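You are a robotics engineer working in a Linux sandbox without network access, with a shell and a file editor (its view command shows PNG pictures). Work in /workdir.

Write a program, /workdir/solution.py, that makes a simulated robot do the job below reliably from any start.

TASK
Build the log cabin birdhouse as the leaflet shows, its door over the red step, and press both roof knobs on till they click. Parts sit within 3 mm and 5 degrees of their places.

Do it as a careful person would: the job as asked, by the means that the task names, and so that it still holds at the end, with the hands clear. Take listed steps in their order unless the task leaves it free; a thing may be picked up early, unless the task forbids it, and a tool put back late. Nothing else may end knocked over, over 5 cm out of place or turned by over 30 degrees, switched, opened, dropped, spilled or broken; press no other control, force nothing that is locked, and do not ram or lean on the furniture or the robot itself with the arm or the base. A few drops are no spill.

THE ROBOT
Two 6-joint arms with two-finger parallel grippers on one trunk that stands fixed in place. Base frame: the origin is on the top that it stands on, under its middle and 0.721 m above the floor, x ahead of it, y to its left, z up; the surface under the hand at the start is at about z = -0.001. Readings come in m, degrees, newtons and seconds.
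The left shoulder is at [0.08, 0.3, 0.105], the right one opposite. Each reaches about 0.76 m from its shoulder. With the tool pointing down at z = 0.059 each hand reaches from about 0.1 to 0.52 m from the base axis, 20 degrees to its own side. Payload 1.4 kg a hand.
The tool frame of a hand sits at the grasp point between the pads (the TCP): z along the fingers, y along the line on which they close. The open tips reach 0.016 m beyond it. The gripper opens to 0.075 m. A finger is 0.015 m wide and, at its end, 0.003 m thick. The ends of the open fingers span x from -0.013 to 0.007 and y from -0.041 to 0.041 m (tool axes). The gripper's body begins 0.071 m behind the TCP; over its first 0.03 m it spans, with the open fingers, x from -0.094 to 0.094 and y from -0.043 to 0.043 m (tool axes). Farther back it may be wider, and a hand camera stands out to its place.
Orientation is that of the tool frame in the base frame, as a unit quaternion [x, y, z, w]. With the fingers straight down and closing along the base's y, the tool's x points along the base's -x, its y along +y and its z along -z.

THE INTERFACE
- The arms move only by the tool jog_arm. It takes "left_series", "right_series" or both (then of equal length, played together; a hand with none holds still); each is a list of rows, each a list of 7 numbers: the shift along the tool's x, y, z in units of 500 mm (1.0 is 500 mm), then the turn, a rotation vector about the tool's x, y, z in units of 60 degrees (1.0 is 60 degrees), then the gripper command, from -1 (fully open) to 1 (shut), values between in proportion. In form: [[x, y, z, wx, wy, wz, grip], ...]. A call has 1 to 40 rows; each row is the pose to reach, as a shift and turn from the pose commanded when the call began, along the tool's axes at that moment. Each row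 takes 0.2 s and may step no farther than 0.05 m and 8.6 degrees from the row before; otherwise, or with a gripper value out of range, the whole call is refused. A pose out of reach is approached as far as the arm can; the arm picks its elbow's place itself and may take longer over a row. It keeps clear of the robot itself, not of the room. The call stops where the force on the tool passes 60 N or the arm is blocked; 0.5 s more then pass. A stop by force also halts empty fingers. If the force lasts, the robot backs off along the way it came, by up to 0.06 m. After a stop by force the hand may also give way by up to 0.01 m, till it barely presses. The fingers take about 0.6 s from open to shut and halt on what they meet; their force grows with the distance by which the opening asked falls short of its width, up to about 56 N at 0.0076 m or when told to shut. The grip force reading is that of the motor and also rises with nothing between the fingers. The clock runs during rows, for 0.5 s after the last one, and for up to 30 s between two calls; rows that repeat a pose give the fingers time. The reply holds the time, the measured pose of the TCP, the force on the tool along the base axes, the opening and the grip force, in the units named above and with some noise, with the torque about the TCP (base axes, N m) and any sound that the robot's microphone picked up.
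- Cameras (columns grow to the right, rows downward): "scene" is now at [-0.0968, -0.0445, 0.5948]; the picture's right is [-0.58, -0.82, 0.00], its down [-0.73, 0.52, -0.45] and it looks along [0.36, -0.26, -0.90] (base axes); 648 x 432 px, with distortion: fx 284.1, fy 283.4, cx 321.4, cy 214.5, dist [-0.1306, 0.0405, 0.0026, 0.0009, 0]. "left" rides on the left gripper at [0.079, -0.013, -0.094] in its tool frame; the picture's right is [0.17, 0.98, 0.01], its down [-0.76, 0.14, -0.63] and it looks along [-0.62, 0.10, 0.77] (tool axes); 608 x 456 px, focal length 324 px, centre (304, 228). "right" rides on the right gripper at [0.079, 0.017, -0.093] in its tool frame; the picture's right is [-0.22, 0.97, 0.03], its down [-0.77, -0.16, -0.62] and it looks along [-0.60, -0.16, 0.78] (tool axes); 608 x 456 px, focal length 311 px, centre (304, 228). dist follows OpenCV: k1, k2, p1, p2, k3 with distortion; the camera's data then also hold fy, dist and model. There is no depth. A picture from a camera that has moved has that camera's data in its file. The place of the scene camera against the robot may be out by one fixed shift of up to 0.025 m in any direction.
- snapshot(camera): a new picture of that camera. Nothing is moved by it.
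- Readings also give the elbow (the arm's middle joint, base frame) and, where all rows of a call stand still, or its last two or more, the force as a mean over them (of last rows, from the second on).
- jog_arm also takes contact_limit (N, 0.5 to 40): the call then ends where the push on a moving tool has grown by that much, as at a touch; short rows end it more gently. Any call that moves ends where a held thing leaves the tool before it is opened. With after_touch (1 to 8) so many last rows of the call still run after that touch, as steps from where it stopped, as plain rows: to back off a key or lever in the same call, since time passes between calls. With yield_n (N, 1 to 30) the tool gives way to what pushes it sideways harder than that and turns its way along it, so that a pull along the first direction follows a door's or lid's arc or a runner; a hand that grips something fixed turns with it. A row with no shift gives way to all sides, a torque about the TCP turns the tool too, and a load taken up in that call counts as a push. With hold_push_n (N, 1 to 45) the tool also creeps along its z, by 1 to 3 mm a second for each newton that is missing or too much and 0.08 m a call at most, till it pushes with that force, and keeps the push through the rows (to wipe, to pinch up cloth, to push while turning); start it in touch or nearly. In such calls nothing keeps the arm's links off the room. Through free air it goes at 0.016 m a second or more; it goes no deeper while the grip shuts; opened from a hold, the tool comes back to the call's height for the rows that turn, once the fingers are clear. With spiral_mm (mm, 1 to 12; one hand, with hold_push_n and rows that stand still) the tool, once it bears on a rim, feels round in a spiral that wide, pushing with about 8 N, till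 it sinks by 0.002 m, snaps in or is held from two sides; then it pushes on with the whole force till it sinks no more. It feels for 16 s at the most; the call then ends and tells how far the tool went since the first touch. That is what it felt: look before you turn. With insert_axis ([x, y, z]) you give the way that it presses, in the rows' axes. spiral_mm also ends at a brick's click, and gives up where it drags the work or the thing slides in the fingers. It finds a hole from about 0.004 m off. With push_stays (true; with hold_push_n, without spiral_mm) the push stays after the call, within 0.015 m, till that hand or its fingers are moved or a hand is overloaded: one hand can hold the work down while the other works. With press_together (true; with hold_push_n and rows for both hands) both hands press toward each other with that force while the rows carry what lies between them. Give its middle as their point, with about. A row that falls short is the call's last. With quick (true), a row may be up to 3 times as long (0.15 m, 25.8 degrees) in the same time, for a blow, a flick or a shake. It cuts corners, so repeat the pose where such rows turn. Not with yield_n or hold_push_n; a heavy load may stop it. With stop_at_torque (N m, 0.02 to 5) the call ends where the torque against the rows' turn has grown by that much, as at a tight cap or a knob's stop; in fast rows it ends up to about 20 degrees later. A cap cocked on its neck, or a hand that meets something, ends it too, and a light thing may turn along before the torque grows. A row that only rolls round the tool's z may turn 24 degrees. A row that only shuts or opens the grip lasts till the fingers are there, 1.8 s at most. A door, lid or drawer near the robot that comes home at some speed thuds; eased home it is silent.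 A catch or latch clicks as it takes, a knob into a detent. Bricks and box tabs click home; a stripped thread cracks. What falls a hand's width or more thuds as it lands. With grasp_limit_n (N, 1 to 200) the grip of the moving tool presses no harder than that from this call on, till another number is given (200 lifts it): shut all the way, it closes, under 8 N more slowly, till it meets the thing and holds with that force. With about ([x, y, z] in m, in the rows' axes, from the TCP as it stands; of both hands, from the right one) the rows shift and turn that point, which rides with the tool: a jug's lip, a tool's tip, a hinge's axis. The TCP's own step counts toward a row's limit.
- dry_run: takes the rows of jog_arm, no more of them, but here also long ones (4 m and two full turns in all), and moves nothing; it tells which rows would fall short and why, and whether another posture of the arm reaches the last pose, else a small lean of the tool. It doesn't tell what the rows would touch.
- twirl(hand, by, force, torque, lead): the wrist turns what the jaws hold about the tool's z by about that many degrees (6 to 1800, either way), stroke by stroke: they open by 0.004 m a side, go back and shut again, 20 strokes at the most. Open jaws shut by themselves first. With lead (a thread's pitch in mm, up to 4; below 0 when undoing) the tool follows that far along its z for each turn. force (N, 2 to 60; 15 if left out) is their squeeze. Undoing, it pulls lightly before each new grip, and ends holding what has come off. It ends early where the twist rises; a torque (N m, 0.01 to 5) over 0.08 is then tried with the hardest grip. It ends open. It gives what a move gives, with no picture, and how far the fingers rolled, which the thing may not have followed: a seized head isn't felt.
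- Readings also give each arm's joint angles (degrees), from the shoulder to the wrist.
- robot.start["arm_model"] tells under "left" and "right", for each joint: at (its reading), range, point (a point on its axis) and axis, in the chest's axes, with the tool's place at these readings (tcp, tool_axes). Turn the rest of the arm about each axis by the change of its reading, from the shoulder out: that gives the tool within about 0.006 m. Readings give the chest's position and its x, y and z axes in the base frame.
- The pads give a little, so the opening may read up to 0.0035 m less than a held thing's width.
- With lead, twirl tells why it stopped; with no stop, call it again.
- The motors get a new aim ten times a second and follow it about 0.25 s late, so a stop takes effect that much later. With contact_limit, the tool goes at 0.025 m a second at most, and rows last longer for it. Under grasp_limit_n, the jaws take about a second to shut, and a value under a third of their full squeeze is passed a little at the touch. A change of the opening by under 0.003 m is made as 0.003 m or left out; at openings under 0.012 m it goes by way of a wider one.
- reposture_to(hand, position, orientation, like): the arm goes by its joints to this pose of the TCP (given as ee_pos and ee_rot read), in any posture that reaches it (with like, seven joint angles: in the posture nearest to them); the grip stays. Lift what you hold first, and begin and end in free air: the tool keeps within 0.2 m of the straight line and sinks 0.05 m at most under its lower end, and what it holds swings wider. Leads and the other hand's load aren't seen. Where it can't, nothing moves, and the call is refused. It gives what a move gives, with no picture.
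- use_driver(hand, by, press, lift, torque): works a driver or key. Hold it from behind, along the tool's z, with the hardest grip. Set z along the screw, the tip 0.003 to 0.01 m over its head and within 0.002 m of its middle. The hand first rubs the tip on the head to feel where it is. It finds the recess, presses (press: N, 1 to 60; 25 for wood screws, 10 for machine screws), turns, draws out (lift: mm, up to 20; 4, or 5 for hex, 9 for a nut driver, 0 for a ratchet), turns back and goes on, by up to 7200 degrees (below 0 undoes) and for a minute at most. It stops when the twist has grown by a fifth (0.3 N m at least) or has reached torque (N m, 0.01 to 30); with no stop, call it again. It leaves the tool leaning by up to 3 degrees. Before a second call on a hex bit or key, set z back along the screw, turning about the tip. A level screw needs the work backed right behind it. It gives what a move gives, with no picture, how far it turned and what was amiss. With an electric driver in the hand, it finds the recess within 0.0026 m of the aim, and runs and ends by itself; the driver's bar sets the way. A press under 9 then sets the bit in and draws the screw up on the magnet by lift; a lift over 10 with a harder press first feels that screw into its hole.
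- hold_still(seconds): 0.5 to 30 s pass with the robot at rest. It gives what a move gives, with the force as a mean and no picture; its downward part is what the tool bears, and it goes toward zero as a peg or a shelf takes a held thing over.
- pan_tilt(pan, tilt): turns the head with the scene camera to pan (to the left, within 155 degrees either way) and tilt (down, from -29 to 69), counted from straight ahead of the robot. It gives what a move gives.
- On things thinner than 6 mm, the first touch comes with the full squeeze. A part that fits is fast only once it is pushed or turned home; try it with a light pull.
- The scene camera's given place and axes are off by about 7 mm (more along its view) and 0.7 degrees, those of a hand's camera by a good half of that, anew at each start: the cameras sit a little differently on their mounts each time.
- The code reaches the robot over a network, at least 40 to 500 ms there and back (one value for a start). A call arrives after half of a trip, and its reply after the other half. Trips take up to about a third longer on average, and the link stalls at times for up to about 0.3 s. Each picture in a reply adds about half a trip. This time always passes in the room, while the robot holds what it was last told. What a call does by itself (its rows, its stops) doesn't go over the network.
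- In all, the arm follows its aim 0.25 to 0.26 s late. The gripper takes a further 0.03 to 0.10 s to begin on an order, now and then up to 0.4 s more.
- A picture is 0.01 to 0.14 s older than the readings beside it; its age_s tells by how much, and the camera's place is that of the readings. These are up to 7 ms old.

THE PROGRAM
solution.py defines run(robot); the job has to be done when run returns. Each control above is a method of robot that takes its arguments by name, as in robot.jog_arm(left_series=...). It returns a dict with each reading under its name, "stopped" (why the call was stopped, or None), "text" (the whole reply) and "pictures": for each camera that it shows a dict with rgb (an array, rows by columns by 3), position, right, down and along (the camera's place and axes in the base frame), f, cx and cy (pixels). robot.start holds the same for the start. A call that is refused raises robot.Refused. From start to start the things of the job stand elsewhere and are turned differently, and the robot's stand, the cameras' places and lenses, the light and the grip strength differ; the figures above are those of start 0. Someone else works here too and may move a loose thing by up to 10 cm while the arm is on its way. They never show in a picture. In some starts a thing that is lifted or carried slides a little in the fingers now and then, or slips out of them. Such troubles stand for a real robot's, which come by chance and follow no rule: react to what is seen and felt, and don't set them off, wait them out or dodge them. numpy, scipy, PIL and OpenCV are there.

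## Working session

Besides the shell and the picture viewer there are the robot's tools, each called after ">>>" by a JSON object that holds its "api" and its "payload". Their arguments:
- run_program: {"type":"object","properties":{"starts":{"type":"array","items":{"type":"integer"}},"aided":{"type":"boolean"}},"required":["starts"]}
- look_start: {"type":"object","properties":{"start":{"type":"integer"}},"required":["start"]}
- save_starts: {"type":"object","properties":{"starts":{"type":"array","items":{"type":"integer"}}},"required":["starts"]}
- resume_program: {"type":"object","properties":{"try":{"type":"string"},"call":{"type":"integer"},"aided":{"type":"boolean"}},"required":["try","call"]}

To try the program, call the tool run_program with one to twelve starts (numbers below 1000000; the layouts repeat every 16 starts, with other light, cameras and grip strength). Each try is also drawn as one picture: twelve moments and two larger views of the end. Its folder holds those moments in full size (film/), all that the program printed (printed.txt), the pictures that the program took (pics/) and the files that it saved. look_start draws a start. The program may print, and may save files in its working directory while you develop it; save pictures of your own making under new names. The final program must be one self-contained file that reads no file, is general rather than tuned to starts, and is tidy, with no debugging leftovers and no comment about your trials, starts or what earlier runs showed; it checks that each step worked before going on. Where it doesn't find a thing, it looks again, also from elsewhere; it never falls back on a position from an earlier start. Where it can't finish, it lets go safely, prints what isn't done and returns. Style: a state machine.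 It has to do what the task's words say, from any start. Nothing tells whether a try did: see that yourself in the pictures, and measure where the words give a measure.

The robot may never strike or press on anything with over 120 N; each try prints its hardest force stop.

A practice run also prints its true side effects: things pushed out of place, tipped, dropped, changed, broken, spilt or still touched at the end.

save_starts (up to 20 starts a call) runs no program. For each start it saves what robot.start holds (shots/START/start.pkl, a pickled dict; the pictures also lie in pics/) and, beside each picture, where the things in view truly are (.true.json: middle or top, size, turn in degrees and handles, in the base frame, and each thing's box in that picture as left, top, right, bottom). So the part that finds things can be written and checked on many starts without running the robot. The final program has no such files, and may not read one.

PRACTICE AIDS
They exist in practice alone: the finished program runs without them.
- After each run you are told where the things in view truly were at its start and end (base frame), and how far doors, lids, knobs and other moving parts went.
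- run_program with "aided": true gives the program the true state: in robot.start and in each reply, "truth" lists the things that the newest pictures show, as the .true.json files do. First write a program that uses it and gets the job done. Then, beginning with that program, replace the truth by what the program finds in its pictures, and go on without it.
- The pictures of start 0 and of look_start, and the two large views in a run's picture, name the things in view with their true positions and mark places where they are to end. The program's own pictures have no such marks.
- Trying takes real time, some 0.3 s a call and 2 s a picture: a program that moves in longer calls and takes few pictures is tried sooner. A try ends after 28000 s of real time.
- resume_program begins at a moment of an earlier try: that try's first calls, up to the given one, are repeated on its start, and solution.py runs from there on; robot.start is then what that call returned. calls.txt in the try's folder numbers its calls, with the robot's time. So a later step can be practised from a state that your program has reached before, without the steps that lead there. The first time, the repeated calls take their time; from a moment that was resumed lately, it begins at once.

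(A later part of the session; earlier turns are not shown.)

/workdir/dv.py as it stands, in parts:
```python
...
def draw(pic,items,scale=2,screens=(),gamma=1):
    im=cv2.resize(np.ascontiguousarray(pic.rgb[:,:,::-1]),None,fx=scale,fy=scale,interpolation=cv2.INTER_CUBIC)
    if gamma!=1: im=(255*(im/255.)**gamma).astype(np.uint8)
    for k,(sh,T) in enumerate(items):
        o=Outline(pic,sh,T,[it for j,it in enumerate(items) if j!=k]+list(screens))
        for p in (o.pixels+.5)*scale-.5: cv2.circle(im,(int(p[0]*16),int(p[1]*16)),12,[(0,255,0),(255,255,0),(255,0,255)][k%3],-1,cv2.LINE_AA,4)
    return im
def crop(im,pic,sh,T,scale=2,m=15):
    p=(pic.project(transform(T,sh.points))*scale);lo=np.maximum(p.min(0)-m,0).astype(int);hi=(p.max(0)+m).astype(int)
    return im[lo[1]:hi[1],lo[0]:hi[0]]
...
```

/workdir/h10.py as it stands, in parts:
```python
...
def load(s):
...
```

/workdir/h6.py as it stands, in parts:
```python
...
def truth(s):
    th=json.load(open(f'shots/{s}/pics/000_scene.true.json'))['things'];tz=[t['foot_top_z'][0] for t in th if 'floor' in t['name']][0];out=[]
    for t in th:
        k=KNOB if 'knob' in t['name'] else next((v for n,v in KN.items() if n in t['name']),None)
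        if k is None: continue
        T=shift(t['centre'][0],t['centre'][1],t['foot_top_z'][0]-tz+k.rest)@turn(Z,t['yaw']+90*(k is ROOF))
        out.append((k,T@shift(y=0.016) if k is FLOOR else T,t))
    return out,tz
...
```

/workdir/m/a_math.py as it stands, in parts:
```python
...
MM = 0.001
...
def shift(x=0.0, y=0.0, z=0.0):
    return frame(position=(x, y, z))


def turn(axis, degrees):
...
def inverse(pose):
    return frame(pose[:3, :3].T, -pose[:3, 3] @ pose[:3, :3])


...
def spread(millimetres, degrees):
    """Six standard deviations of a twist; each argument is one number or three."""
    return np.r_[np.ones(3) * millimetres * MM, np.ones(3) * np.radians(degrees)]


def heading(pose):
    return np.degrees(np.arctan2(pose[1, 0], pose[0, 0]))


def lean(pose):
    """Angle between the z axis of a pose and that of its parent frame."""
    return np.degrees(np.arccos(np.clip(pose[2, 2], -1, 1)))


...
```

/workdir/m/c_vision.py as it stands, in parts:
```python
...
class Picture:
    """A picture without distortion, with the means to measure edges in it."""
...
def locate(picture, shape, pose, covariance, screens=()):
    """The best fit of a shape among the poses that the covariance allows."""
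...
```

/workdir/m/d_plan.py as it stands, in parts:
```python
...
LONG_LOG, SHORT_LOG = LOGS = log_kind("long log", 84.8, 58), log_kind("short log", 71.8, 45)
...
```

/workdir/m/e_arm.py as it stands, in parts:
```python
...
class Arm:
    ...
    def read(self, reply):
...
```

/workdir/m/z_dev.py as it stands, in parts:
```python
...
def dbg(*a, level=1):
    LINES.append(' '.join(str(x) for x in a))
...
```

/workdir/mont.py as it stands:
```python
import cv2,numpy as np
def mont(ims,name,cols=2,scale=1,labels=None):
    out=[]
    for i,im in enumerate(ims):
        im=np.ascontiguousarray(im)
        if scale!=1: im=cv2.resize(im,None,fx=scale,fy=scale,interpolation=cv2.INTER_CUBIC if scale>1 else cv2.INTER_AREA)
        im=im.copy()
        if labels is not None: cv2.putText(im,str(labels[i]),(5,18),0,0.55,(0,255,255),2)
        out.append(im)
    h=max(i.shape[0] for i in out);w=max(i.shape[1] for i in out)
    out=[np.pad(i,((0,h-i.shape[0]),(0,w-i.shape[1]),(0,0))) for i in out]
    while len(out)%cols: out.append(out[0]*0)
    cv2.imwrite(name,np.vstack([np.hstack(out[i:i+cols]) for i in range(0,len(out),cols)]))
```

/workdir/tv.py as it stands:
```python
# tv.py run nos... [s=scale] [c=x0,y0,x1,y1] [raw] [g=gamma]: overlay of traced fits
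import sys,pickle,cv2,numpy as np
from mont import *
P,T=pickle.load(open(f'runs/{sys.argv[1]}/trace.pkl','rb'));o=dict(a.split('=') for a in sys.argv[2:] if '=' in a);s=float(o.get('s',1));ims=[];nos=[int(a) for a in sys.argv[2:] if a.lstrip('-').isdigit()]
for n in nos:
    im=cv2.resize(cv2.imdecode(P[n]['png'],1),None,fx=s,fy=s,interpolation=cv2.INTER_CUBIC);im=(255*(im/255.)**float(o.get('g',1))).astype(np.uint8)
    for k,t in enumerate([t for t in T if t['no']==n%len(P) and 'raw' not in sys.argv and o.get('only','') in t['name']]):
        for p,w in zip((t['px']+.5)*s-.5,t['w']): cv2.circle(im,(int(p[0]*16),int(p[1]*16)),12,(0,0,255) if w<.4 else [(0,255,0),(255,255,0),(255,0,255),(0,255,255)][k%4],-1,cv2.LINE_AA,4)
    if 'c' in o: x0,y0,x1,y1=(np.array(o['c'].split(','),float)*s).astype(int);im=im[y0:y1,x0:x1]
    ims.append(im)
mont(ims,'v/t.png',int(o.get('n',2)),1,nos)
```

```bash
cd /workdir && cat m/c_vision.py
```

```text
# ----------------------------------------------------------------------------------- vision

CONTRAST = np.array([[1 / 3, 1.5, 0], [1 / 3, -1.5, 1], [1 / 3, 0, -1]], np.float32)
BINS = 12
PAINTS = {
    "red": lambda r, g, b: r - g > 0.95,
    "blue": lambda r, g, b: b - r > 0.15,
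    "white": lambda r, g, b: (np.abs(r - b) < 0.38) & (np.abs(r - g) < 0.25) & (g > 4.6),
    "wood": lambda r, g, b: (r - b > 0.2) & (r - g < 1.05),
    "ruddy": lambda r, g, b: (r - g > 0.33) & (r - g < 1.1),
}


def camera_pose(data):
    u, _, vt = np.linalg.svd(np.array([data["right"], data["down"], data["along"]]).T)
    return frame(u @ vt, data["position"])


def sample(image, pixels):
    pixels = pixels.astype(np.float32)
    return cv2.remap(image, pixels[..., 0], pixels[..., 1], cv2.INTER_LINEAR, borderMode=cv2.BORDER_REPLICATE)


class Picture:
    """A picture without distortion, with the means to measure edges in it."""

    def __init__(self, data):
        self.rgb, self.focal = data["rgb"], data["f"]
        self.centre = np.array([data["cx"], data["cy"]]) - 0.5
        self.blind = np.zeros(self.rgb.shape[:2], bool)
        if np.any(data.get("dist", 0)):
            self.straighten(data)
        self.blind = np.pad(self.blind[4:-4, 4:-4], 4, constant_values=True)
        self.size = np.array(self.blind.shape[::-1])
        self.smooth = cv2.GaussianBlur(self.rgb.astype(np.float32), (0, 0), 0.7)
        self.tones = np.log(self.smooth + 25) @ CONTRAST
        self.maps = {}

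    def straighten(self, data):
        lens = np.array([[self.focal, 0, self.centre[0]], [0, data["fy"], self.centre[1]], [0, 0, 1]])
        size = (1.4 * np.array(self.rgb.shape[1::-1])).astype(int)
        self.focal, self.centre = 1.25 * self.focal, size / 2
        plain = np.array([[self.focal, 0, self.centre[0]], [0, self.focal, self.centre[1]], [0, 0, 1]])
        maps = cv2.initUndistortRectifyMap(lens, np.array(data["dist"], float), None, plain,
                                           tuple(size), cv2.CV_32FC1)
        self.blind = cv2.remap(np.ones(self.rgb.shape[:2], np.uint8), *maps, cv2.INTER_NEAREST) == 0
        self.rgb = cv2.remap(self.rgb, *maps, cv2.INTER_CUBIC, borderMode=cv2.BORDER_REPLICATE)

    def cover(self, corners):
        """Marks the picture of a convex solid (corners in the camera's frame) as showing nothing."""
        pixels = self.project(corners[corners[:, 2] > 0.02])
        if len(pixels) > 2:
            hull = cv2.convexHull(pixels.round().astype(np.int32))
            self.blind = cv2.fillConvexPoly(self.blind.astype(np.uint8), hull, 1) > 0

    def cells(self, pixels):
        """Flat indices of pixels; those outside fall on the picture's blind border."""
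        column, row = (np.clip(pixels[..., i] + 0.5, 0, self.size[i] - 1).astype(np.int32) for i in (0, 1))
        return row * self.size[0] + column

    def contains(self, pixels):
        return ~self.blind.take(self.cells(pixels))

    def painted(self, pixels, paint):
        """For each pixel: 1 if it has that sort of colour, 0 if not, 0.4 if it shows nothing."""
        if paint not in self.maps:
            self.maps[paint] = PAINTS[paint](*np.moveaxis(np.log(self.smooth + 10), 2, 0))
        cells = self.cells(pixels)
        return np.where(self.blind.take(cells), 0.4, self.maps[paint].take(cells))

    def project(self, points):
        return points[..., :2] * (self.focal / np.maximum(points[..., 2:], 1e-3)) + self.centre

    def edges_across(self, pixels, normals, reach):
        """Offsets (px) and strengths of the four clearest edges along each normal."""
        steps = np.arange(-reach - 2, reach + 2.1, 0.5)
        line = pixels[:, None] + steps[:, None] * normals[:, None]
        along = (normals[:, ::-1] * [1, -1])[:, None]
        profile = sum(sample(self.smooth, line + k * along) for k in (-1.5, 0, 1.5)) / 3
        slope = (profile[:, 3:] - profile[:, :-3]) / (profile.mean(1, keepdims=True) + 25)
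        strength = norm(slope @ CONTRAST) / 1.5
        before, peak, after = strength[:, :-2], strength[:, 1:-1], strength[:, 2:]
        offsets = steps[2:-3] + 0.25 + 0.25 * (before - after) / np.minimum(before - 2 * peak + after, -1e-9)
        peak = np.where((peak > before) & (peak >= after), peak, 0)
        best = np.argsort(-peak, 1)[:, :4]
        return np.take_along_axis(offsets, best, 1).clip(-99, 99), np.take_along_axis(peak, best, 1)

    def edge_score(self, pixels, normals, slack):
        """For each pixel: how clear an edge with that normal lies within slack pixels (0 to 1)."""
        if slack not in self.maps:
            self.maps[slack] = self.edge_maps(slack)
        direction = np.round(np.arctan2(normals[..., 1], normals[..., 0]) / np.pi * BINS).astype(int) % BINS
        cells = self.cells(pixels)
        return np.where(self.blind.take(cells), 0.3, self.maps[slack].take(direction * self.blind.size + cells))

    def edge_maps(self, slack):
        channels = cv2.GaussianBlur(self.tones, (0, 0), 0.5)
        gx, gy = (cv2.Sobel(channels, cv2.CV_32F, *order) / 8 for order in ((1, 0), (0, 1)))
        a, b = (gx * gx - gy * gy).sum(2), 2 * (gx * gy).sum(2)
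        direction, power = np.arctan2(b, a) / 2, np.hypot(a, b)
        clarity = power / (power + 0.02 ** 2 + (1.2 * cv2.blur(np.sqrt(power), (9, 9))) ** 2)
        maps = []
        for k in range(BINS):
            layer = clarity * np.square(np.square(np.square(np.cos(direction - np.float32(k * np.pi / BINS)))))
            maps.append(cv2.blur(cv2.dilate(layer, np.ones((2 * slack + 1,) * 2)), (slack + 1 | 1,) * 2))
        return np.array(maps)


class Outline:
    """The edge points of a shape that a camera can see; poses are relative to the camera."""

    def __init__(self, picture, shape, pose, screens=(), whole=False):
        self.picture = picture
        points, directions = shape.edges(inverse(pose)[:3, 3])
        seen = transform(pose, points)
        keep = np.flatnonzero(~shape.hides(points, inverse(pose)[:3, 3]))
        total = len(keep)
        keep = keep[(seen[keep, 2] > 0.02) & (whole or picture.contains(picture.project(seen[keep])))]
        for screen, screen_pose in screens:
            back = inverse(screen_pose)
            keep = keep[~screen.hides(transform(back, seen[keep]), back[:3, 3])]
        self.share, pixels = len(keep) / max(total, 1), picture.project(seen[keep])
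        along = picture.project(seen[keep] + 1e-4 * directions[keep] @ pose[:3, :3].T) - pixels
        broadside = norm(along) * seen[keep, 2] / picture.focal > 0.25e-4
        self.index, self.pixels, along = keep[broadside], pixels[broadside], along[broadside]
        self.points = points[self.index]
        self.normals = along[:, ::-1] * [-1, 1] / norm(along)[:, None]

    def __len__(self):
        return len(self.points)

    def jacobian(self, pose):
        """How far each point moves along its normal (px) for a twist of the pose."""
        seen = transform(pose, self.points)
        pull = np.c_[self.normals, -(self.normals * seen[:, :2]).sum(1) / seen[:, 2]]
        pull = pull * self.picture.focal / seen[:, 2:] @ pose[:3, :3]
        return np.c_[pull, np.cross(self.points, pull)]


class Fit:
    """Moves a shape from a first pose onto the edges in a picture, held by a prior.

    Leaves the pose, the information matrix and gradient of the picture alone, and three marks from
    0 to 1: score for all edges, match for the worst side in view, merit for the worst side of all.
    """

    STAGES = ((9, 4.0), (6, 2.2), (4, 1.3), (3, 0.8))
    FEWEST_POINTS = 12

    def __init__(self, picture, shape, pose, prior_pose, covariance, screens=(), reach=9):
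        self.pose, self.count = pose, 0
        self.score = self.match = self.merit = 0.0
        prior, back = np.linalg.inv(covariance), inverse(prior_pose)
        for stage_reach, blur in self.STAGES:
            if stage_reach > max(reach, 4):
                continue
            self.outline = outline = Outline(picture, shape, self.pose, screens)
            if len(outline) < self.FEWEST_POINTS:
                return
            offsets, strengths = picture.edges_across(outline.pixels, outline.normals, stage_reach)
            clarity = strengths ** 2 / (strengths ** 2 + 0.03 ** 2)
            for _ in range(5):
                moved = picture.project(transform(self.pose, outline.points)) - outline.pixels
                errors = offsets - (moved * outline.normals).sum(1, keepdims=True)
                shares = clarity * np.exp(-errors ** 2 / (2 * blur ** 2))
                total = shares.sum(1)
                self.errors, self.weights = (shares * errors).sum(1) / (total + 1e-9), total / (total + 0.15)
                jacobian = outline.jacobian(self.pose)
                weighted = jacobian.T * self.weights / (2 * blur) ** 2
                self.information, gradient = weighted @ jacobian, weighted @ self.errors
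                step = np.linalg.solve(self.information + prior, gradient - prior @ to_twist(back @ self.pose))
                self.pose, self.gradient = self.pose @ from_twist(step), gradient - self.information @ step
        self.score, self.count = self.weights.mean(), len(outline)
        bearing = jacobian[:, :2] ** 2 / (norm(jacobian[:, :2])[:, None] ** 2 + 1e-9)
        beyond = (2 * outline.points > shape.points.min(0) + shape.points.max(0))[:, :2]
        sides = np.hstack([bearing * beyond, bearing * ~beyond])
        found, wanted = shares.max(1) @ sides, sides.sum(0)
        self.merit = (found / (wanted + 2)).min()
        self.match = ((found + 2) / (wanted + 3)).min()


def locate(picture, shape, pose, covariance, screens=()):
    """The best fit of a shape among the poses that the covariance allows."""
    outline = Outline(picture, shape, pose, screens)
    starts, reach = [pose], 4
    if len(outline) >= Fit.FEWEST_POINTS:
        few = slice(None, None, 1 + len(outline) // 160)
        points, pixels, normals = outline.points[few], outline.pixels[few], outline.normals[few]
        root = np.linalg.cholesky(covariance)
        moves = np.array([picture.project(transform(pose @ from_twist(0.01 * column), points)) - pixels
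                          for column in root.T]).reshape(6, -1) / 0.01
        modes, sizes, _ = np.linalg.svd(moves / np.sqrt(len(points)), full_matrices=False)
        reach = 4 * sizes[0]
        if sizes[0] > 1.5:
            pitch = 2
            while np.prod(2 * (2.8 * sizes // pitch) + 1) > 20000:
                pitch += 1
            axes = [np.arange(-n, n + 1) * pitch / size for n, size in zip(2.8 * sizes // pitch, sizes)]
            grid = np.stack(np.meshgrid(*axes), -1).reshape(-1, 6)
            grid = grid[norm(grid) < 3.6]
            tried = (grid @ modes.T @ moves).astype(np.float32).reshape(len(grid), -1, 2) + pixels
            scores = picture.edge_score(tried, normals, pitch // 2).mean(1) - 0.003 * norm(grid) ** 2
            starts, reach = [], 2 * pitch + 2
            while len(starts) < 2 + pitch and scores.max() > 0:
                best = grid[scores.argmax()]
                starts.append(pose @ from_twist(root @ modes @ best))
                scores[norm((grid - best) * sizes) < 1.8 * pitch] = 0
    fits = [Fit(picture, shape, start, pose, covariance, screens, reach) for start in starts or [pose]]
    prior = np.linalg.inv(covariance)

    def worth(fit):
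        away = to_twist(inverse(pose) @ fit.pose)
        return (2 * fit.score + fit.match) / 3 - 0.004 * away @ prior @ away

    return max(fits, key=worth)
```

```bash
cd /workdir && ls -la runs/015_start45/ && sed -n 905,914p runs/015_start45/dbg.txt | cut -c1-170; python - <<'E'
import pickle
P,T=pickle.load(open('runs/015_start45/trace.pkl','rb'))
P=P[:160];T=[t for t in T if t['no'] is not None and t['no']<160]
pickle.dump((P,T),open('runs/015_start45/trace.pkl','wb'))
E
python tv.py 015_start45 97 98 101 127 n=2 s=0.8
```

```text
total 226444
drwxr-xr-x  4 agent agent      4096 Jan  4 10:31 .
drwxr-xr-x 34 agent agent      4096 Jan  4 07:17 ..
-rw-r--r--  1 agent agent     96113 Jan  1  1970 calls.txt
-rw-r--r--  1 agent agent  71237069 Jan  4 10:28 ck.pkl
-rw-r--r--  1 agent agent    367149 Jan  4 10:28 dbg.txt
drwxr-xr-x  2 agent agent      4096 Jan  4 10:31 film
-rw-r--r--  1 agent agent   1784263 Jan  1  1970 film.png
drwxr-xr-x  2 agent agent     73728 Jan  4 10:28 pics
-rw-r--r--  1 agent agent       632 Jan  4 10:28 printed.txt
-rw-r--r--  1 agent agent    103461 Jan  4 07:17 solution.py
-rw-r--r--  1 agent agent 155472928 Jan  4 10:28 trace.pkl
-rw-r--r--  1 agent agent   2710332 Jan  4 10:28 truth.pkl
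     sightings long log [(60, 480, 25), (36, 499, 21), (43, 390, -198)]
     sightings short log [(62, 469, 28), (36, 403, -201), (39, 378, -197)]
   FOUND short log@469,28 0.62 z 5.6
== choose short log 6 t=1115 call 619
   plan right short log@469,28 3.12 0 [ 5.1  0.  10.1] 21 False
== approach short log 6 t=1115 call 619
     fit 131 short log@469,28 n=185 sc=0.67 m=0.20 [ 7.1  0.3  3.2  0.5 -0.2 -0.7] sd [1.9 1.  1.8 0.7 0.5 0.4]
   forget short log@469,28
   hint [469.   28.6  15.3]
     sightings long log [(30, 556, -129), (31, 550, -236)]
```

View /workdir/v/t.png

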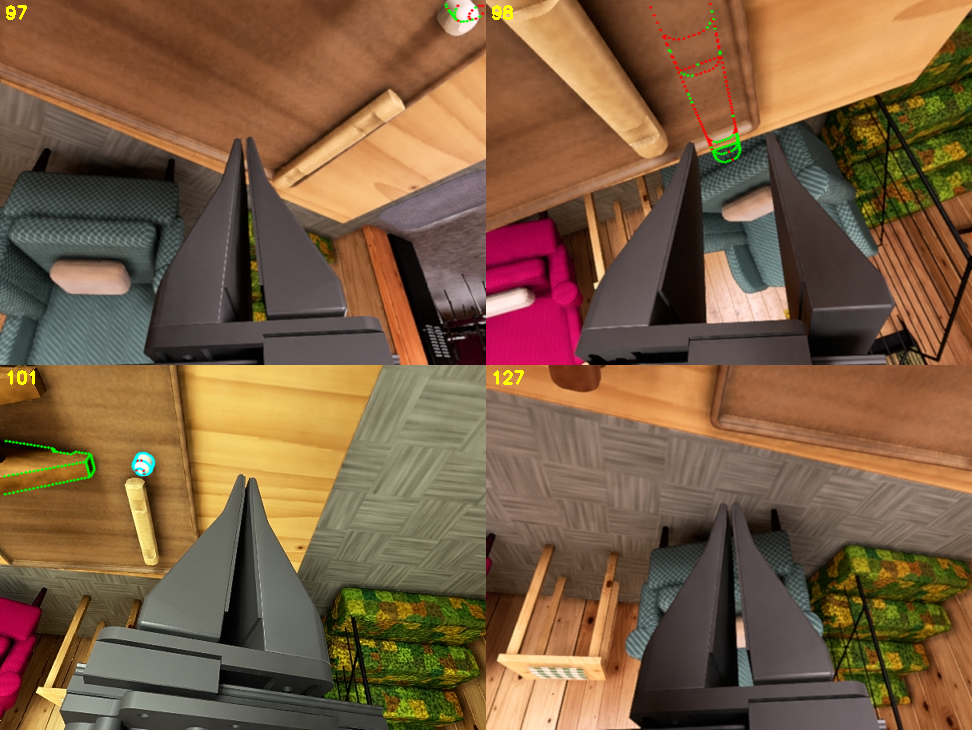

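```bash
cd /workdir && python tv.py 015_start45 130 131 n=2 s=1 && python - <<'E'
import pickle
T=pickle.load(open('runs/015_start45/truth.pkl','rb'))
for c,p,tr in T[:135]:
    if p in (10,11,12,13,14,15,16,97,101,130,131):
        th=tr['things'] if isinstance(tr,dict) else tr
        print(p,[(t['name'],t['centre'],t.get('yaw'),t.get('tilt'),t['size']) for t in th if 'log' in t['name'] and t['centre'][1]>-0.02])
E
```

```text
10 [('short log', [0.502, 0.028, 0.012], 159.0, 0, [0.144, 0.02, 0.02]), ('short log', [0.522, 0.075, 0.012], -11.0, 0, [0.144, 0.02, 0.02])]
11 [('short log', [0.502, 0.028, 0.012], 159.0, 0, [0.144, 0.02, 0.02]), ('short log', [0.522, 0.075, 0.012], -11.0, 0, [0.144, 0.02, 0.02])]
12 [('short log', [0.502, 0.028, 0.012], 159.0, 0, [0.144, 0.02, 0.02]), ('short log', [0.522, 0.075, 0.012], -11.0, 0, [0.144, 0.02, 0.02])]
13 [('short log', [0.502, 0.028, 0.012], 159.0, 0, [0.144, 0.02, 0.02]), ('short log', [0.522, 0.075, 0.012], -11.0, 0, [0.144, 0.02, 0.02])]
14 [('short log', [0.502, 0.028, 0.012], 159.0, 0, [0.144, 0.02, 0.02]), ('short log', [0.522, 0.075, 0.012], -11.0, 0, [0.144, 0.02, 0.02])]
15 [('short log', [0.502, 0.028, 0.012], 159.0, 0, [0.144, 0.02, 0.02]), ('short log', [0.522, 0.075, 0.012], -11.0, 0, [0.144, 0.02, 0.02])]
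16 [('short log', [0.502, 0.028, 0.012], 159.0, 0, [0.144, 0.02, 0.02]), ('short log', [0.522, 0.075, 0.012], -11.0, 0, [0.144, 0.02, 0.02])]
97 [('short log', [0.522, 0.075, 0.012], -11.0, 0, [0.144, 0.02, 0.02])]
101 [('short log', [0.479, 0.039, 0.012], -12.0, 0, [0.144, 0.02, 0.02])]
130 [('short log', [0.479, 0.039, 0.012], -12.0, 0, [0.144, 0.02, 0.02])]
131 [('short log', [0.479, 0.039, 0.012], -12.0, 0, [0.144, 0.02, 0.02])]
```

View /workdir/v/t.png

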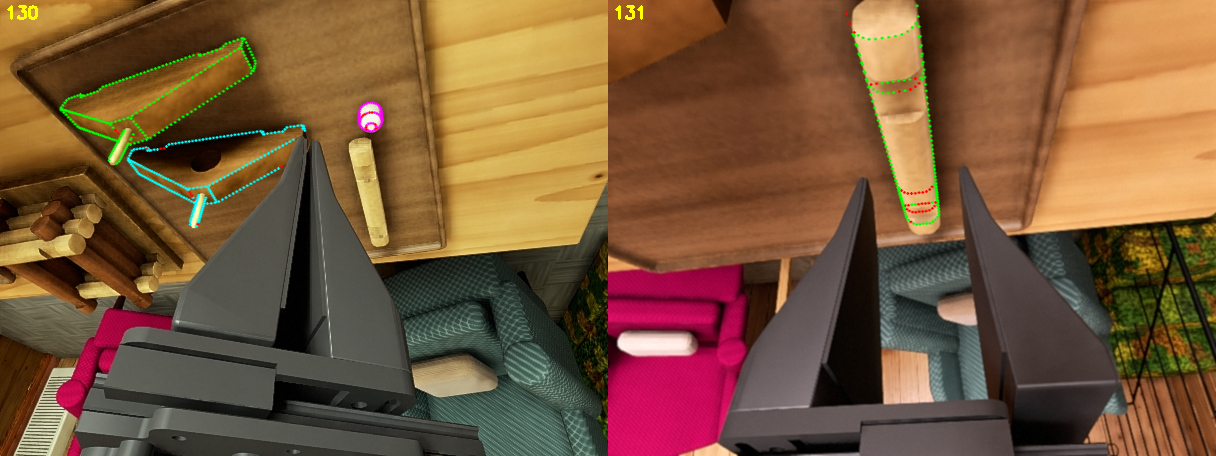

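```bash
cd /workdir && cat dv.py | head -40; cat m/b_shapes.py
```

```text
# dev helpers
import pickle,glob,time,json,os,sys
from mont import *
for f in sorted(glob.glob('/workdir/m/[a-y]_*.py')): exec(compile(open(f).read(),f,'exec'))
np.set_printoptions(precision=2,suppress=True,linewidth=170)
U=np.r_[[1000]*3,[57.2958]*3]
def draw(pic,items,scale=2,screens=(),gamma=1):
    im=cv2.resize(np.ascontiguousarray(pic.rgb[:,:,::-1]),None,fx=scale,fy=scale,interpolation=cv2.INTER_CUBIC)
    if gamma!=1: im=(255*(im/255.)**gamma).astype(np.uint8)
    for k,(sh,T) in enumerate(items):
        o=Outline(pic,sh,T,[it for j,it in enumerate(items) if j!=k]+list(screens))
        for p in (o.pixels+.5)*scale-.5: cv2.circle(im,(int(p[0]*16),int(p[1]*16)),12,[(0,255,0),(255,255,0),(255,0,255)][k%3],-1,cv2.LINE_AA,4)
    return im
def crop(im,pic,sh,T,scale=2,m=15):
    p=(pic.project(transform(T,sh.points))*scale);lo=np.maximum(p.min(0)-m,0).astype(int);hi=(p.max(0)+m).astype(int)
    return im[lo[1]:hi[1],lo[0]:hi[0]]
def rpose(r,h='right'): return frame(Rotation.from_quat(r[h+'_ee_rot']).as_matrix(),r[h+'_ee_pos'])
def shape_fit(mk,G,free,views,iters=4,reach=4,damp=0.3,gain=1.3):
    """views: dicts pic,T,cov,screens"""
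    for it in range(iters):
        sh=mk(**G);shs=[]
        for p in free:
            for e in(0.004,-0.004):
                s=mk(**{**G,p:G[p]+e})
                if len(s.points)==len(sh.points) and len(s.rings)==len(sh.rings): break
            shs.append((s,e))
        A=np.eye(len(free))*damp;b=np.zeros(len(free));sc=[]
        for v in views:
            f=Fit(v['pic'],sh,v['T'],v.get('T0',v['T']),v['cov'],v.get('screens',()),reach);v['T']=f.pose;v['fit']=f
            if not f.count: continue
            o=f.outline;e=inverse(f.pose)[:3,3];P=sh.edges(e)[0][o.index];J=o.jacobian(f.pose)
            K=np.array([((s.edges(e)[0][o.index]-P)*J[:,:3]).sum(1)/h for s,h in shs]).T;K[np.abs(K)>20]=0;W=f.weights
            Hi=np.linalg.inv((J.T*W)@J+2.56*np.linalg.inv(v['cov']));K=K-J@Hi@((J.T*W)@K)
            A+=(K.T*W)@K;b+=(K.T*W)@f.errors;sc.append(f.score)
        d=np.clip(np.linalg.solve(A,b)*gain,-1,1)
        for p,x in zip(free,d):G[p]=round(float(G[p]+x),2)
    print(round(np.mean(sc),3),{k:G[k] for k in free},'sd',np.sqrt(np.diag(np.linalg.inv(A))))
    return G
def defaults(f):
    import inspect


# ----------------------------------------------------------------------------------- shapes

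RING = 24


def circle(radius, count=RING):
    angles = (np.arange(count) + 0.5) * 2 * np.pi / count
    return radius * np.c_[np.cos(angles), np.sin(angles)]


def placed(section, axis, level):
    """The corners of a flat figure, set at that level along an axis."""
    return np.insert(np.array(section, float), axis, level, axis=1)


def closed(corners):
    return np.vstack([corners, corners[:1]])


class Shape:
    """Edges and convex solids of a rigid thing: given in millimetres, kept in metres."""

    def __init__(self):
        self.points, self.directions = np.zeros((0, 3)), np.zeros((0, 3))
        self.rings, self.ring_axes = np.zeros((0, RING, 3)), np.zeros((0, 3))
        self.hulls, self.planes = [], []
        self.clouds = {}

    def edge(self, corners, step=3.0):
        corners = np.array(corners, float)
        legs = np.diff(corners, axis=0)
        ends = np.cumsum(norm(legs))
        count = max(1, round(ends[-1] / step))
        way = (np.arange(count) + 0.5) * ends[-1] / count
        leg = np.searchsorted(ends, way)
        along = legs[leg] / norm(legs[leg])[:, None]
        self.points = np.vstack([self.points, (corners[leg + 1] - along * (ends[leg] - way)[:, None]) * MM])
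        self.directions = np.vstack([self.directions, along])

    def solid(self, corners):
        hull = ConvexHull(np.array(corners, float) * MM)
        planes = hull.equations[np.unique(hull.equations.round(5), axis=0, return_index=True)[1]]
        self.hulls.append(hull)
        self.planes.append(planes + [0, 0, 0, 0.25 * MM])

    def block(self, low, high):
        self.solid(list(itertools.product(*zip(low, high))))

    def prism(self, section, axis, low, high, step=3.0):
        """A solid with sharp edges."""
        faces = placed(section, axis, low), placed(section, axis, high)
        self.solid(np.vstack(faces))
        for pair in zip(*faces):
            self.edge(pair, step)
        for face in faces:
            for pair in zip(face, closed(face)[1:]):
                self.edge(pair, step)

    def rod(self, section, axis, low, high, step=3.5):
        """A round solid, whose outline depends on the point of view."""
        self.solid(np.vstack([placed(section, axis, low), placed(section, axis, high)]))
        count = max(1, round((high - low) / step))
        levels = low + (np.arange(count) + 0.5) * (high - low) / count
        self.rings = np.vstack([self.rings, [placed(section, axis, level) * MM for level in levels]])
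        self.ring_axes = np.vstack([self.ring_axes, np.tile(np.eye(3)[axis], (count, 1))])

    def include(self, other, pose):
        self.points = np.vstack([self.points, transform(pose, other.points)])
        self.directions = np.vstack([self.directions, other.directions @ pose[:3, :3].T])
        self.rings = np.vstack([self.rings, transform(pose, other.rings)])
        self.ring_axes = np.vstack([self.ring_axes, other.ring_axes @ pose[:3, :3].T])
        for hull in other.hulls:
            self.solid(transform(pose, hull.points) / MM)

    def edges(self, eye):
        """Points and directions of the edges and outlines as seen from the eye."""
        rays, axes = self.rings - eye, self.ring_axes[:, None]
        rays -= axes * (rays * axes).sum(2, keepdims=True)
        middle = rays.mean(1, keepdims=True)
        angles = np.arctan2((rays * np.cross(axes, middle)).sum(2), (rays * middle).sum(2))
        rows = np.arange(len(rays))
        outlines = [self.rings[rows, angles.argmin(1)], self.rings[rows, angles.argmax(1)]]
        return np.vstack([self.points, *outlines]), np.vstack([self.directions, self.ring_axes, self.ring_axes])

    def hides(self, points, eye):
        hidden = np.zeros(len(points), bool)
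        for planes in self.planes:
            at_point, at_eye = points @ planes[:, :3].T + planes[:, 3], planes[:, :3] @ eye + planes[:, 3]
            open_ = np.flatnonzero(~((at_point > 0) & (at_eye > 0)).any(1) & ~hidden)
            at_point = at_point[open_]
            crossing = at_point / (at_point - at_eye + 1e-12)
            hidden[open_] = np.where(at_point > 0, crossing, 0).max(1) < np.where(at_eye > 0, crossing, 1).min(1)
        return hidden

    def cloud(self, spacing):
        """Points all over the surface, about so far apart."""
        if spacing not in self.clouds:
            points = []
            for hull in self.hulls:
                for a, b, c in hull.points[hull.simplices]:
                    n, m = (int(norm(v) / spacing * 1.5) + 2 for v in (b - a, c - a))
                    u, v = np.meshgrid(np.linspace(0, 1, n), np.linspace(0, 1, m))
                    inside = u + v <= 1 + 1e-9
                    points += [a + np.outer(u[inside], b - a) + np.outer(v[inside], c - a),
                               np.linspace(b, c, max(n, m))]
            points = np.vstack(points)
            self.clouds[spacing] = points[np.unique((points / spacing).round(), axis=0, return_index=True)[1]]
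        return self.clouds[spacing]


def log_shape(half, notch, bottom=-10.0, r=10.7, side=9.85, top=9.7, flat=4.9, gap=10.5):
    """Origin in the middle, x along the log; the notches face up and down."""
    shape = Shape()
    full = np.clip(circle(r), [-side, max(bottom, -top)], [side, top])
    thin = np.clip(full, [-side, -flat], [side, flat])
    width = np.sqrt(r ** 2 - flat ** 2)
    cuts = [-half, -notch - gap, -notch + gap, notch - gap, notch + gap, half]
    for i in range(5):
        shape.rod(thin if i % 2 else full, X, cuts[i], cuts[i + 1])
    for x in (-half, half):
        shape.edge(closed(placed(full, X, x)), 2)
    for up in (1, -1) if bottom < -flat else (1,):
        arch = np.vstack([(width, flat), full[full[:, 1] > flat], (-width, flat)]) * [1, up]
        for x in cuts[1:5]:
            shape.edge(placed(arch, X, x), 2)
            shape.edge(placed(arch[[0, -1]], X, x), 2)
        for start, y in itertools.product((1, 3), (-width, width)):
            shape.edge([(cuts[start], y, up * flat), (cuts[start + 1], y, up * flat)], 3.5)
    return shape


def floor_shape(px=94.6, py=79.6, pz=15.2, sx=39.6, sy=111.5, sz=10.8, lx=58, lz=15.5, half=71.8, notch=45, z0=2.8, **log):
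    """Origin on the table under the plate's middle; the red step lies toward -y."""
    shape = Shape()
    shape.prism([(-px, -py), (px, -py), (px, py), (-px, py)], Z, z0, pz, 4.5)
    shape.prism([(-sx, -sy), (sx, -sy), (sx, -py), (-sx, -py)], Z, z0, sz, 4.5)
    for x in (-lx, lx):
        shape.include(log_shape(half, notch, pz - lz, **log), shift(x * MM, 0, lz * MM) @ turn(Z, 90))
    return shape


def gable_shape(hx=84.9, t=9.9, h0=13.7, ax=9, h1=63, pr=3.1, ph=96, tip=1.8, cone=3, nd=4.9):
    """Origin in the middle of the underside, x along the gable."""
    shape = Shape()
    wall = [(hx, h0), (ax, h1), (-ax, h1), (-hx, h0)]
    feet = [(-hx, -68.5), (-47.5, 47.5), (68.5, hx)]
    shape.solid(np.vstack([placed(wall + [(-hx, nd), (hx, nd)], Y, y) for y in (-t, t)]))
    for left, right in feet:
        shape.block((left, -t, 0), (right, t, nd + 1))
    underside = [corner for a, b in feet for corner in ((a, nd), (a, 0), (b, 0), (b, nd))][1:-1]
    faces = [placed(wall + underside, Y, y) for y in (-t, t)]
    for pair in zip(*faces):
        shape.edge(pair, 2.5)
    for face in faces:
        for pair in zip(face, closed(face)[1:]):
            shape.edge(pair, 3.5)
    shape.rod(circle(pr), Z, h1, ph - cone, 2)
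    shape.rod(circle((pr + tip) / 2), Z, ph - cone, ph, 3)
    return shape


def door_shape(dr=14, dz=31, t=9.9):
    """The rim of the door on both faces of a gable."""
    shape = Shape()
    for y in (-t, t):
        shape.edge(closed(placed(circle(dr) + [0, dz], Y, y)), 3)
    return shape


def roof_shape(bl=74, bw=9.1, bh=22, hx=45, hr=4.15, pl=74.5, iz=14.9, uz=21.2, ey=99, ez=72.6, fy=97.4, fz=79):
    """Origin in the middle of the ridge's top, x along the ridge."""
    shape = Shape()
    shape.prism([(-bw, -bh), (bw, -bh), (bw, 0), (-bw, 0)], X, -bl, bl, 2.5)
    for side in (-1, 1):
        shape.prism([(side * bw, -iz), (side * ey, -ez), (side * fy, -fz), (side * bw, -uz)], X, -pl, pl, 6)
        shape.edge(closed(placed(circle(hr) + [side * hx, 0], Z, 0)), 1.2)
    return shape


def knob_shape(r=9.1, h=20, r2=4.1, h2=13):
    """Origin in the middle of the underside, where the hole is."""
    shape = Shape()
    shape.rod(circle(r), Z, 0, h2, 1.5)
    shape.solid(np.vstack([placed(circle(r), Z, h2), placed(circle(r2), Z, h)]))
    for radius, z in ((r, 0), (r, h2), (r2, h)):
        shape.edge(closed(placed(circle(radius), Z, z)), 2)
    return shape


FINGER_SECTIONS = [(15.8, -5.2, 5.1, 2.5), (9.6, -12, 7.1, 2.5), (-13.4, -28.4, 7, 6.5), (-43.4, -47.8, 10.3, 15.7)]


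def finger_shape(sections=FINGER_SECTIONS):
    """One finger in the tool's axes, with its pad on y = 0; sections are z, x from, x to, thickness."""
    shape = Shape()
    rims = [np.array([(back, 0, z), (front, 0, z), (front, thick, z), (back, 0.6 * thick, z)])
            for z, back, front, thick in sections]
    shape.edge(rims[0][:3], 2)
    for near, far in zip(rims, rims[1:]):
        shape.solid(np.vstack([near, far]))
        for pair in zip(near[:3], far[:3]):
            shape.edge(pair, 2)
    shape.solid([(x, y, z) for z, back in ((-43, -48), (-60, -90), (-71, -90))
                 for x in (back, 10) for y in (0, 17 if z > -50 else 26)])
    return shape


def hand_shape(opening, finger):
    """Both fingers at that opening (m) and the gripper's body."""
    shape = Shape()
    for side in (-1, 1):
        shape.include(finger, shift(y=side * opening / 2) @ np.diag([1, side, 1, 1]))
    shape.block((-90, -45, -85), (6, 45, -66))
    shape.block((-78, -34, -200), (-10, 34, -85))
    return shape


def peg_shape():
    """The end of a gable's peg that stands out of the ridge, in the gable's frame."""
    shape = Shape()
    shape.rod(circle(3.1), Z, 85, 93, 0.8)
    shape.rod(circle(2.5), Z, 93, 96, 1.5)
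    shape.edge(closed(placed(circle(1.8), Z, 96)), 1.5)
    return shape


def leaflet_shape():
    """Origin under the middle of the lower edge, which runs along y; the sheet leans toward -x."""
    shape = Shape()
    corners = np.array([(0, 210, 2), (0, -210, 2), (-153, -210, 254), (-153, 210, 254)])
    shape.solid(np.vstack([corners, corners - [3, 0, 1]]))
    shape.edge(closed(corners), 8)
    return shape


def camera_shape(place):
    """A hand camera at its place (m) and its bracket, in the tool's axes."""
    shape = Shape()
    shape.block(place / MM - 17, place / MM + 17)
    shape.block((-10, -20, -125), (65, 20, -95))
    return shape


FINGER = finger_shape()
WIDE_FINGER = finger_shape([(z + 2 * (z > 10), back - 2, front + 2, thick + 3)
                            for z, back, front, thick in FINGER_SECTIONS])
```

```bash
cd /workdir && cat > t20.py <<'E'
from dv import *
P,T=pickle.load(open('runs/015_start45/trace.pkl','rb'))
def pic(n):
    d=dict(P[n]);d['rgb']=cv2.imdecode(d['png'],1)[:,:,::-1].copy();return Picture(d),d['cam']
ims=[]
for n in (130,131):
    p,cam=pic(n)
    for dx in (0,):
        pose=inverse(cam)@shift(.469,.028,.0155)@turn(Z,-13)@shift(dx*MM)
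        f=locate(p,SHORT_LOG.shape,pose,np.diag(spread([12,4,3],[1,1,3])**2))
        print(n,dx,f.score,f.match,f.merit,(cam@f.pose)[:3,3]*1000,heading(cam@f.pose),lean(cam@f.pose))
        ims.append(crop(draw(p,[(SHORT_LOG.shape,f.pose)],3),p,SHORT_LOG.shape,f.pose,3,60))
        ims.append(crop(draw(p,[],3),p,SHORT_LOG.shape,f.pose,3,60))
mont(ims,'v/t.png',4,1)
E
python t20.py
```

```text
130 0 0.8198052691732026 0.6500015305300362 0.6114482974494589 [469.18  27.92  15.48] -13.945637340266318 0.31388563739271225
131 0 0.8019273577324788 0.6046492164051156 0.5599278462776902 [478.38  25.79  17.91] -14.496330913613786 0.11939987546711071
```

View /workdir/v/t.png

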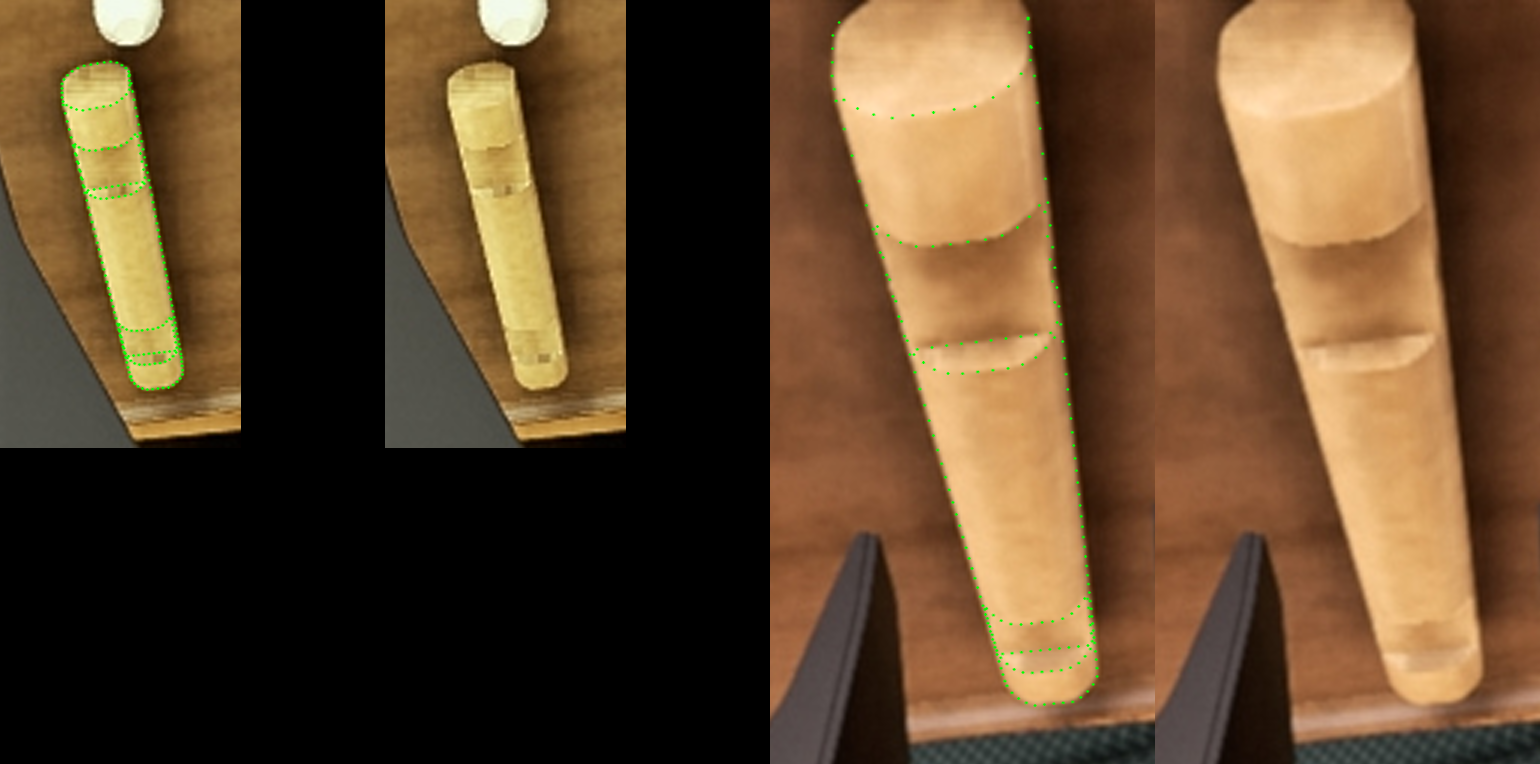

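```bash
cd /workdir && cat > ts.py <<'E'
# ts.py run [all] : one line per seating attempt
import sys,re,numpy as np
def arr(l): return [np.array(x.split(),float) for x in re.findall(r'\[([-\d\. e+]+)\]',l)]
def f(a): return ' '.join('%4.1f'%x for x in a)
for run in [a for a in sys.argv[1:] if '_' in a]:
    L=open(f'runs/{run}/dbg.txt').read().splitlines();name='';n=0;rows=[]
    for i,l in enumerate(L):
        s=l.strip()
        if s.startswith('== '): name=' '.join(s.split('t=')[0].split()[2:])
        if s.startswith('after look'): n=0
        if s.startswith('settle'): n+=1
        if s.startswith('hover'): h=arr(s);ln=i+1
        if s.startswith('pressed'): p=arr(s)
        if s.startswith('SEEN'):
            q=arr(s)[0].reshape(-1,3);ok=any(x.startswith('== release') for x in L[i+1:i+2])
            rows.append((ok,f"{ln:4d} {name[:12]:12s} n{n} hov {f(h[0].reshape(-1,3)[:,:2].ravel())} | prs {f(p[0].reshape(-1,3)[:,:2].mean(0))} z {f(p[0].reshape(-1,3)[:,2])} F{p[1][2]-h[1][2]:4.0f} | seen {f(q[:,:2].mean(0))} z {f(q[:,2])} {'' if ok else 'NO'}"))
    print(run,len(rows),'attempts',sum(not r[0] for r in rows),'failed')
    for ok,r in rows:
        if not ok or 'all' in sys.argv: print(r)
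E
python ts.py 015_start45 all; python ts.py 015_start33 015_start35 015_start37 015_start40 015_start44 | cut -c1-125
```

```text
015_start45 20 attempts 9 failed
 114 long log 1   n6 hov -0.1 -0.3 -0.1 -0.2 | prs  0.3 -0.6 z  0.9  0.5 F   5 | seen  0.2  0.3 z  1.6  1.5 
 153 long log 2   n4 hov  0.4  0.6  0.4 -0.1 | prs  1.5  0.0 z  1.1  1.8 F   4 | seen  1.4  0.5 z  1.8  2.5 NO
 167 long log 2   n4 hov  0.4 -0.2  0.4 -0.2 | prs -0.4 -0.2 z  6.2  5.6 F   3 | seen -0.2  0.3 z  5.7  8.3 NO
 184 long log 2   n7 hov -0.5 -0.1 -0.5  0.3 | prs -0.2  0.4 z  2.8  2.9 F   7 | seen  1.0 -0.2 z  3.3  2.9 NO
 202 long log 2   n3 hov  0.1  0.2  0.1 -0.1 | prs -1.7 -1.1 z  3.4  3.0 F   5 | seen -2.0 -0.8 z  3.6  3.6 NO
 217 long log 2   n6 hov  0.0 -0.6  0.0 -0.5 | prs -1.1  0.4 z  3.2  2.9 F   4 | seen -0.9 -0.2 z  3.8  3.8 NO
 227 long log 2   n1 hov  0.3  0.3  0.3  0.2 | prs  0.0 -0.1 z  2.6  2.8 F   5 | seen -0.1  0.1 z  3.3  3.8 NO
 288 long log 2   n3 hov  0.1  0.3  0.1  0.4 | prs  0.4 -0.3 z  0.5  0.1 F   2 | seen  0.3 -0.2 z  0.8  0.5 
 331 short log 1  n7 hov -0.5  0.3 -0.5  0.1 | prs  0.6 -0.3 z -0.3  0.2 F   4 | seen  0.0 -0.6 z  0.2  0.6 
 374 short log 2  n5 hov -0.2  0.2 -0.2 -0.2 | prs -0.4  1.4 z  3.4  3.8 F   5 | seen -0.2  1.8 z  5.8  6.3 NO
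 391 short log 2  n4 hov  0.1  0.2  0.1  0.4 | prs  0.0 -0.5 z -0.2  0.3 F   2 | seen  1.6 -0.3 z  2.0  2.8 NO
 408 short log 2  n4 hov -0.3  0.3 -0.3  0.3 | prs  0.6  0.2 z  3.9  4.8 F   2 | seen  0.0 -0.6 z  6.4  7.4 NO
 430 short log 2  n1 hov -0.1  0.2 -0.1  0.1 | prs  1.1 -0.2 z  0.4  1.0 F   4 | seen  1.1 -0.6 z  1.6  2.1 
 470 long log 3   n1 hov -0.2 -0.4 -0.2 -0.3 | prs  0.1  0.5 z  0.8 -0.1 F   2 | seen  0.4 -0.3 z  2.0  1.2 
 518 long log 4   n6 hov  0.3 -0.3  0.3 -0.1 | prs  0.4 -1.0 z  1.4  0.8 F   2 | seen -0.1 -0.8 z  2.0  1.7 
 565 short log 3  n8 hov -0.2  0.5 -0.2  0.5 | prs  0.5 -0.6 z -0.4 -0.2 F   4 | seen  0.2 -0.5 z  0.0  0.6 
 610 short log 4  n6 hov -0.3 -0.4 -0.3 -0.2 | prs -0.7 -0.9 z -0.2 -0.0 F   3 | seen  0.4 -0.4 z  0.8  1.3 
 653 long log 5   n5 hov  0.3 -0.4  0.3 -0.4 | prs -0.4  0.7 z  2.1  1.6 F   6 | seen  0.5  0.3 z  0.6  0.0 
 694 long log 6   n5 hov  0.3  0.3  0.3  0.6 | prs -0.1  0.7 z -1.1 -0.9 F   4 | seen -0.1  0.2 z -0.8 -0.6 
 734 short log 5  n1 hov  0.1 -0.2  0.1 -0.3 | prs  0.2 -0.3 z -0.8 -0.2 F   3 | seen -0.3 -0.5 z -0.3  0.5 
015_start33 39 attempts 28 failed
 219 short log 1  n7 hov  0.1  0.1  0.1 -0.0 | prs  0.3 -2.6 z  4.9  4.9 F   9 | seen -0.4 -2.0 z  5.1  6.2 NO
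 744 short log 6  n8 hov  0.2 -0.4  0.2 -0.5 | prs  0.5  0.3 z  0.9  1.4 F   4 | seen  1.1 -0.8 z  2.0  3.3 NO
 764 short log 6  n7 hov  0.3 -0.4  0.3 -0.2 | prs  0.3 -0.2 z  0.8  1.3 F   5 | seen  1.5 -0.8 z  1.8  3.4 NO
 780 short log 6  n3 hov -0.4 -0.0 -0.4  0.0 | prs -0.2 -1.2 z  2.0  2.0 F   8 | seen  0.2 -0.5 z  1.0  4.4 NO
 806 short log 6  n5 hov  0.3  0.4  0.3  0.1 | prs -0.4 -3.2 z  5.1  5.1 F  11 | seen -0.5 -3.2 z  5.2  7.2 NO
 824 short log 6  n5 hov -0.0  0.1 -0.0 -0.3 | prs  0.8  0.5 z  1.0  1.7 F  10 | seen  1.6 -0.2 z  1.4  3.4 NO
 840 short log 6  n3 hov  0.2 -0.1  0.2 -0.1 | prs  1.5 -0.3 z  3.1  3.6 F   5 | seen  0.9 -0.7 z  2.2  6.6 NO
 883 short log 6  n5 hov -0.0  0.5 -0.0  0.2 | prs  1.0  0.2 z  1.6  1.8 F   5 | seen  0.9  0.3 z  1.7  2.6 NO
 899 short log 6  n3 hov  0.2 -0.2  0.2 -0.4 | prs  1.4 -0.2 z  0.8  1.8 F   5 | seen  1.4 -0.7 z  1.4  3.4 NO
 914 short log 6  n2 hov -0.2 -0.0 -0.2 -0.2 | prs  1.3  0.3 z  1.1  1.9 F   6 | seen  1.9 -0.7 z  2.0  3.9 NO
 943 short log 6  n8 hov  0.6 -0.2  0.6 -0.2 | prs  0.7 -0.1 z  1.7  1.9 F   4 | seen  1.3 -0.6 z  2.2  4.1 NO
 963 short log 6  n7 hov  0.2 -0.4  0.2 -0.3 | prs  1.4  0.5 z  1.2  2.0 F   6 | seen  1.9 -0.5 z  2.8  4.4 NO
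 981 short log 6  n5 hov -0.3 -0.1 -0.3 -0.0 | prs  0.8  0.1 z  1.8  1.8 F   6 | seen  1.9 -0.5 z  2.5  4.0 NO
1024 short log 6  n3 hov  0.1 -0.3  0.1 -0.2 | prs  0.6 -2.2 z  5.5  5.7 F  11 | seen  0.4 -2.4 z  5.9  8.1 NO
1042 short log 6  n5 hov  0.1 -0.0  0.1 -0.3 | prs  0.8 -0.8 z  2.3  2.4 F   7 | seen  1.9 -0.2 z  1.9  3.9 NO
1056 short log 6  n1 hov  0.3 -0.1  0.3  0.0 | prs  0.4  0.0 z  1.2  1.2 F   7 | seen  1.5 -0.6 z  2.0  4.2 NO
1078 short log 6  n1 hov -0.1 -0.3 -0.1 -0.0 | prs  0.7 -0.1 z  1.6  1.7 F   4 | seen  1.4 -0.6 z  2.4  3.7 NO
1094 short log 6  n3 hov  0.1 -0.0  0.1 -0.2 | prs  0.3 -0.2 z  1.3  1.8 F   9 | seen  1.1 -0.8 z  2.0  3.7 NO
1112 short log 6  n5 hov  0.2  0.1  0.2 -0.1 | prs -0.4  0.6 z  0.9  1.2 F   8 | seen  1.2 -0.0 z  1.9  3.7 NO
1153 short log 6  n1 hov -0.4 -0.0 -0.4  0.2 | prs  1.5 -0.9 z  1.4  2.1 F   7 | seen  1.2 -0.7 z  1.5  3.2 NO
1168 short log 6  n2 hov  0.1 -0.3  0.1 -0.4 | prs  2.0  0.2 z  1.5  2.1 F   4 | seen  1.6 -0.3 z  1.7  3.9 NO
1182 short log 6  n1 hov -0.1  0.0 -0.1 -0.1 | prs  0.5 -0.5 z  1.3  1.8 F   8 | seen  1.3 -0.5 z  2.1  4.0 NO
1210 short log 6  n7 hov  0.5 -0.1  0.5 -0.1 | prs  1.5 -0.2 z  4.9  5.8 F   8 | seen  1.4 -0.8 z  4.7  7.8 NO
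1224 short log 6  n1 hov -0.2 -0.3 -0.2  0.1 | prs  0.0  0.5 z  1.5  1.8 F   7 | seen  1.8 -0.1 z  1.6  3.9 NO
1241 short log 6  n4 hov -0.2  0.5 -0.2  0.2 | prs  1.8 -0.2 z  3.4  4.3 F   6 | seen  0.6 -0.7 z  2.4  7.0 NO
1283 short log 6  n4 hov  0.4  0.3  0.4  0.0 | prs -0.6  0.2 z  1.5  2.1 F   6 | seen  0.8 -0.7 z  1.6  3.2 NO
1302 short log 6  n6 hov -0.5 -0.3 -0.5 -0.2 | prs -0.1 -0.6 z  1.4  1.6 F   6 | seen  0.8 -0.6 z  1.2  2.7 NO
1322 short log 6  n7 hov  0.3  0.1  0.3 -0.2 | prs  0.6 -0.6 z  1.3  1.6 F   9 | seen  1.2 -0.6 z  1.7  3.1 NO
015_start35 17 attempts 0 failed
015_start37 17 attempts 0 failed
015_start40 17 attempts 1 failed
 576 short log 5  n5 hov -0.4 -0.3 -0.4  0.0 | prs  0.3  0.2 z  3.4  3.4 F  12 | seen -1.4  0.1 z  2.9  4.1 NO
015_start44 17 attempts 0 failed
```

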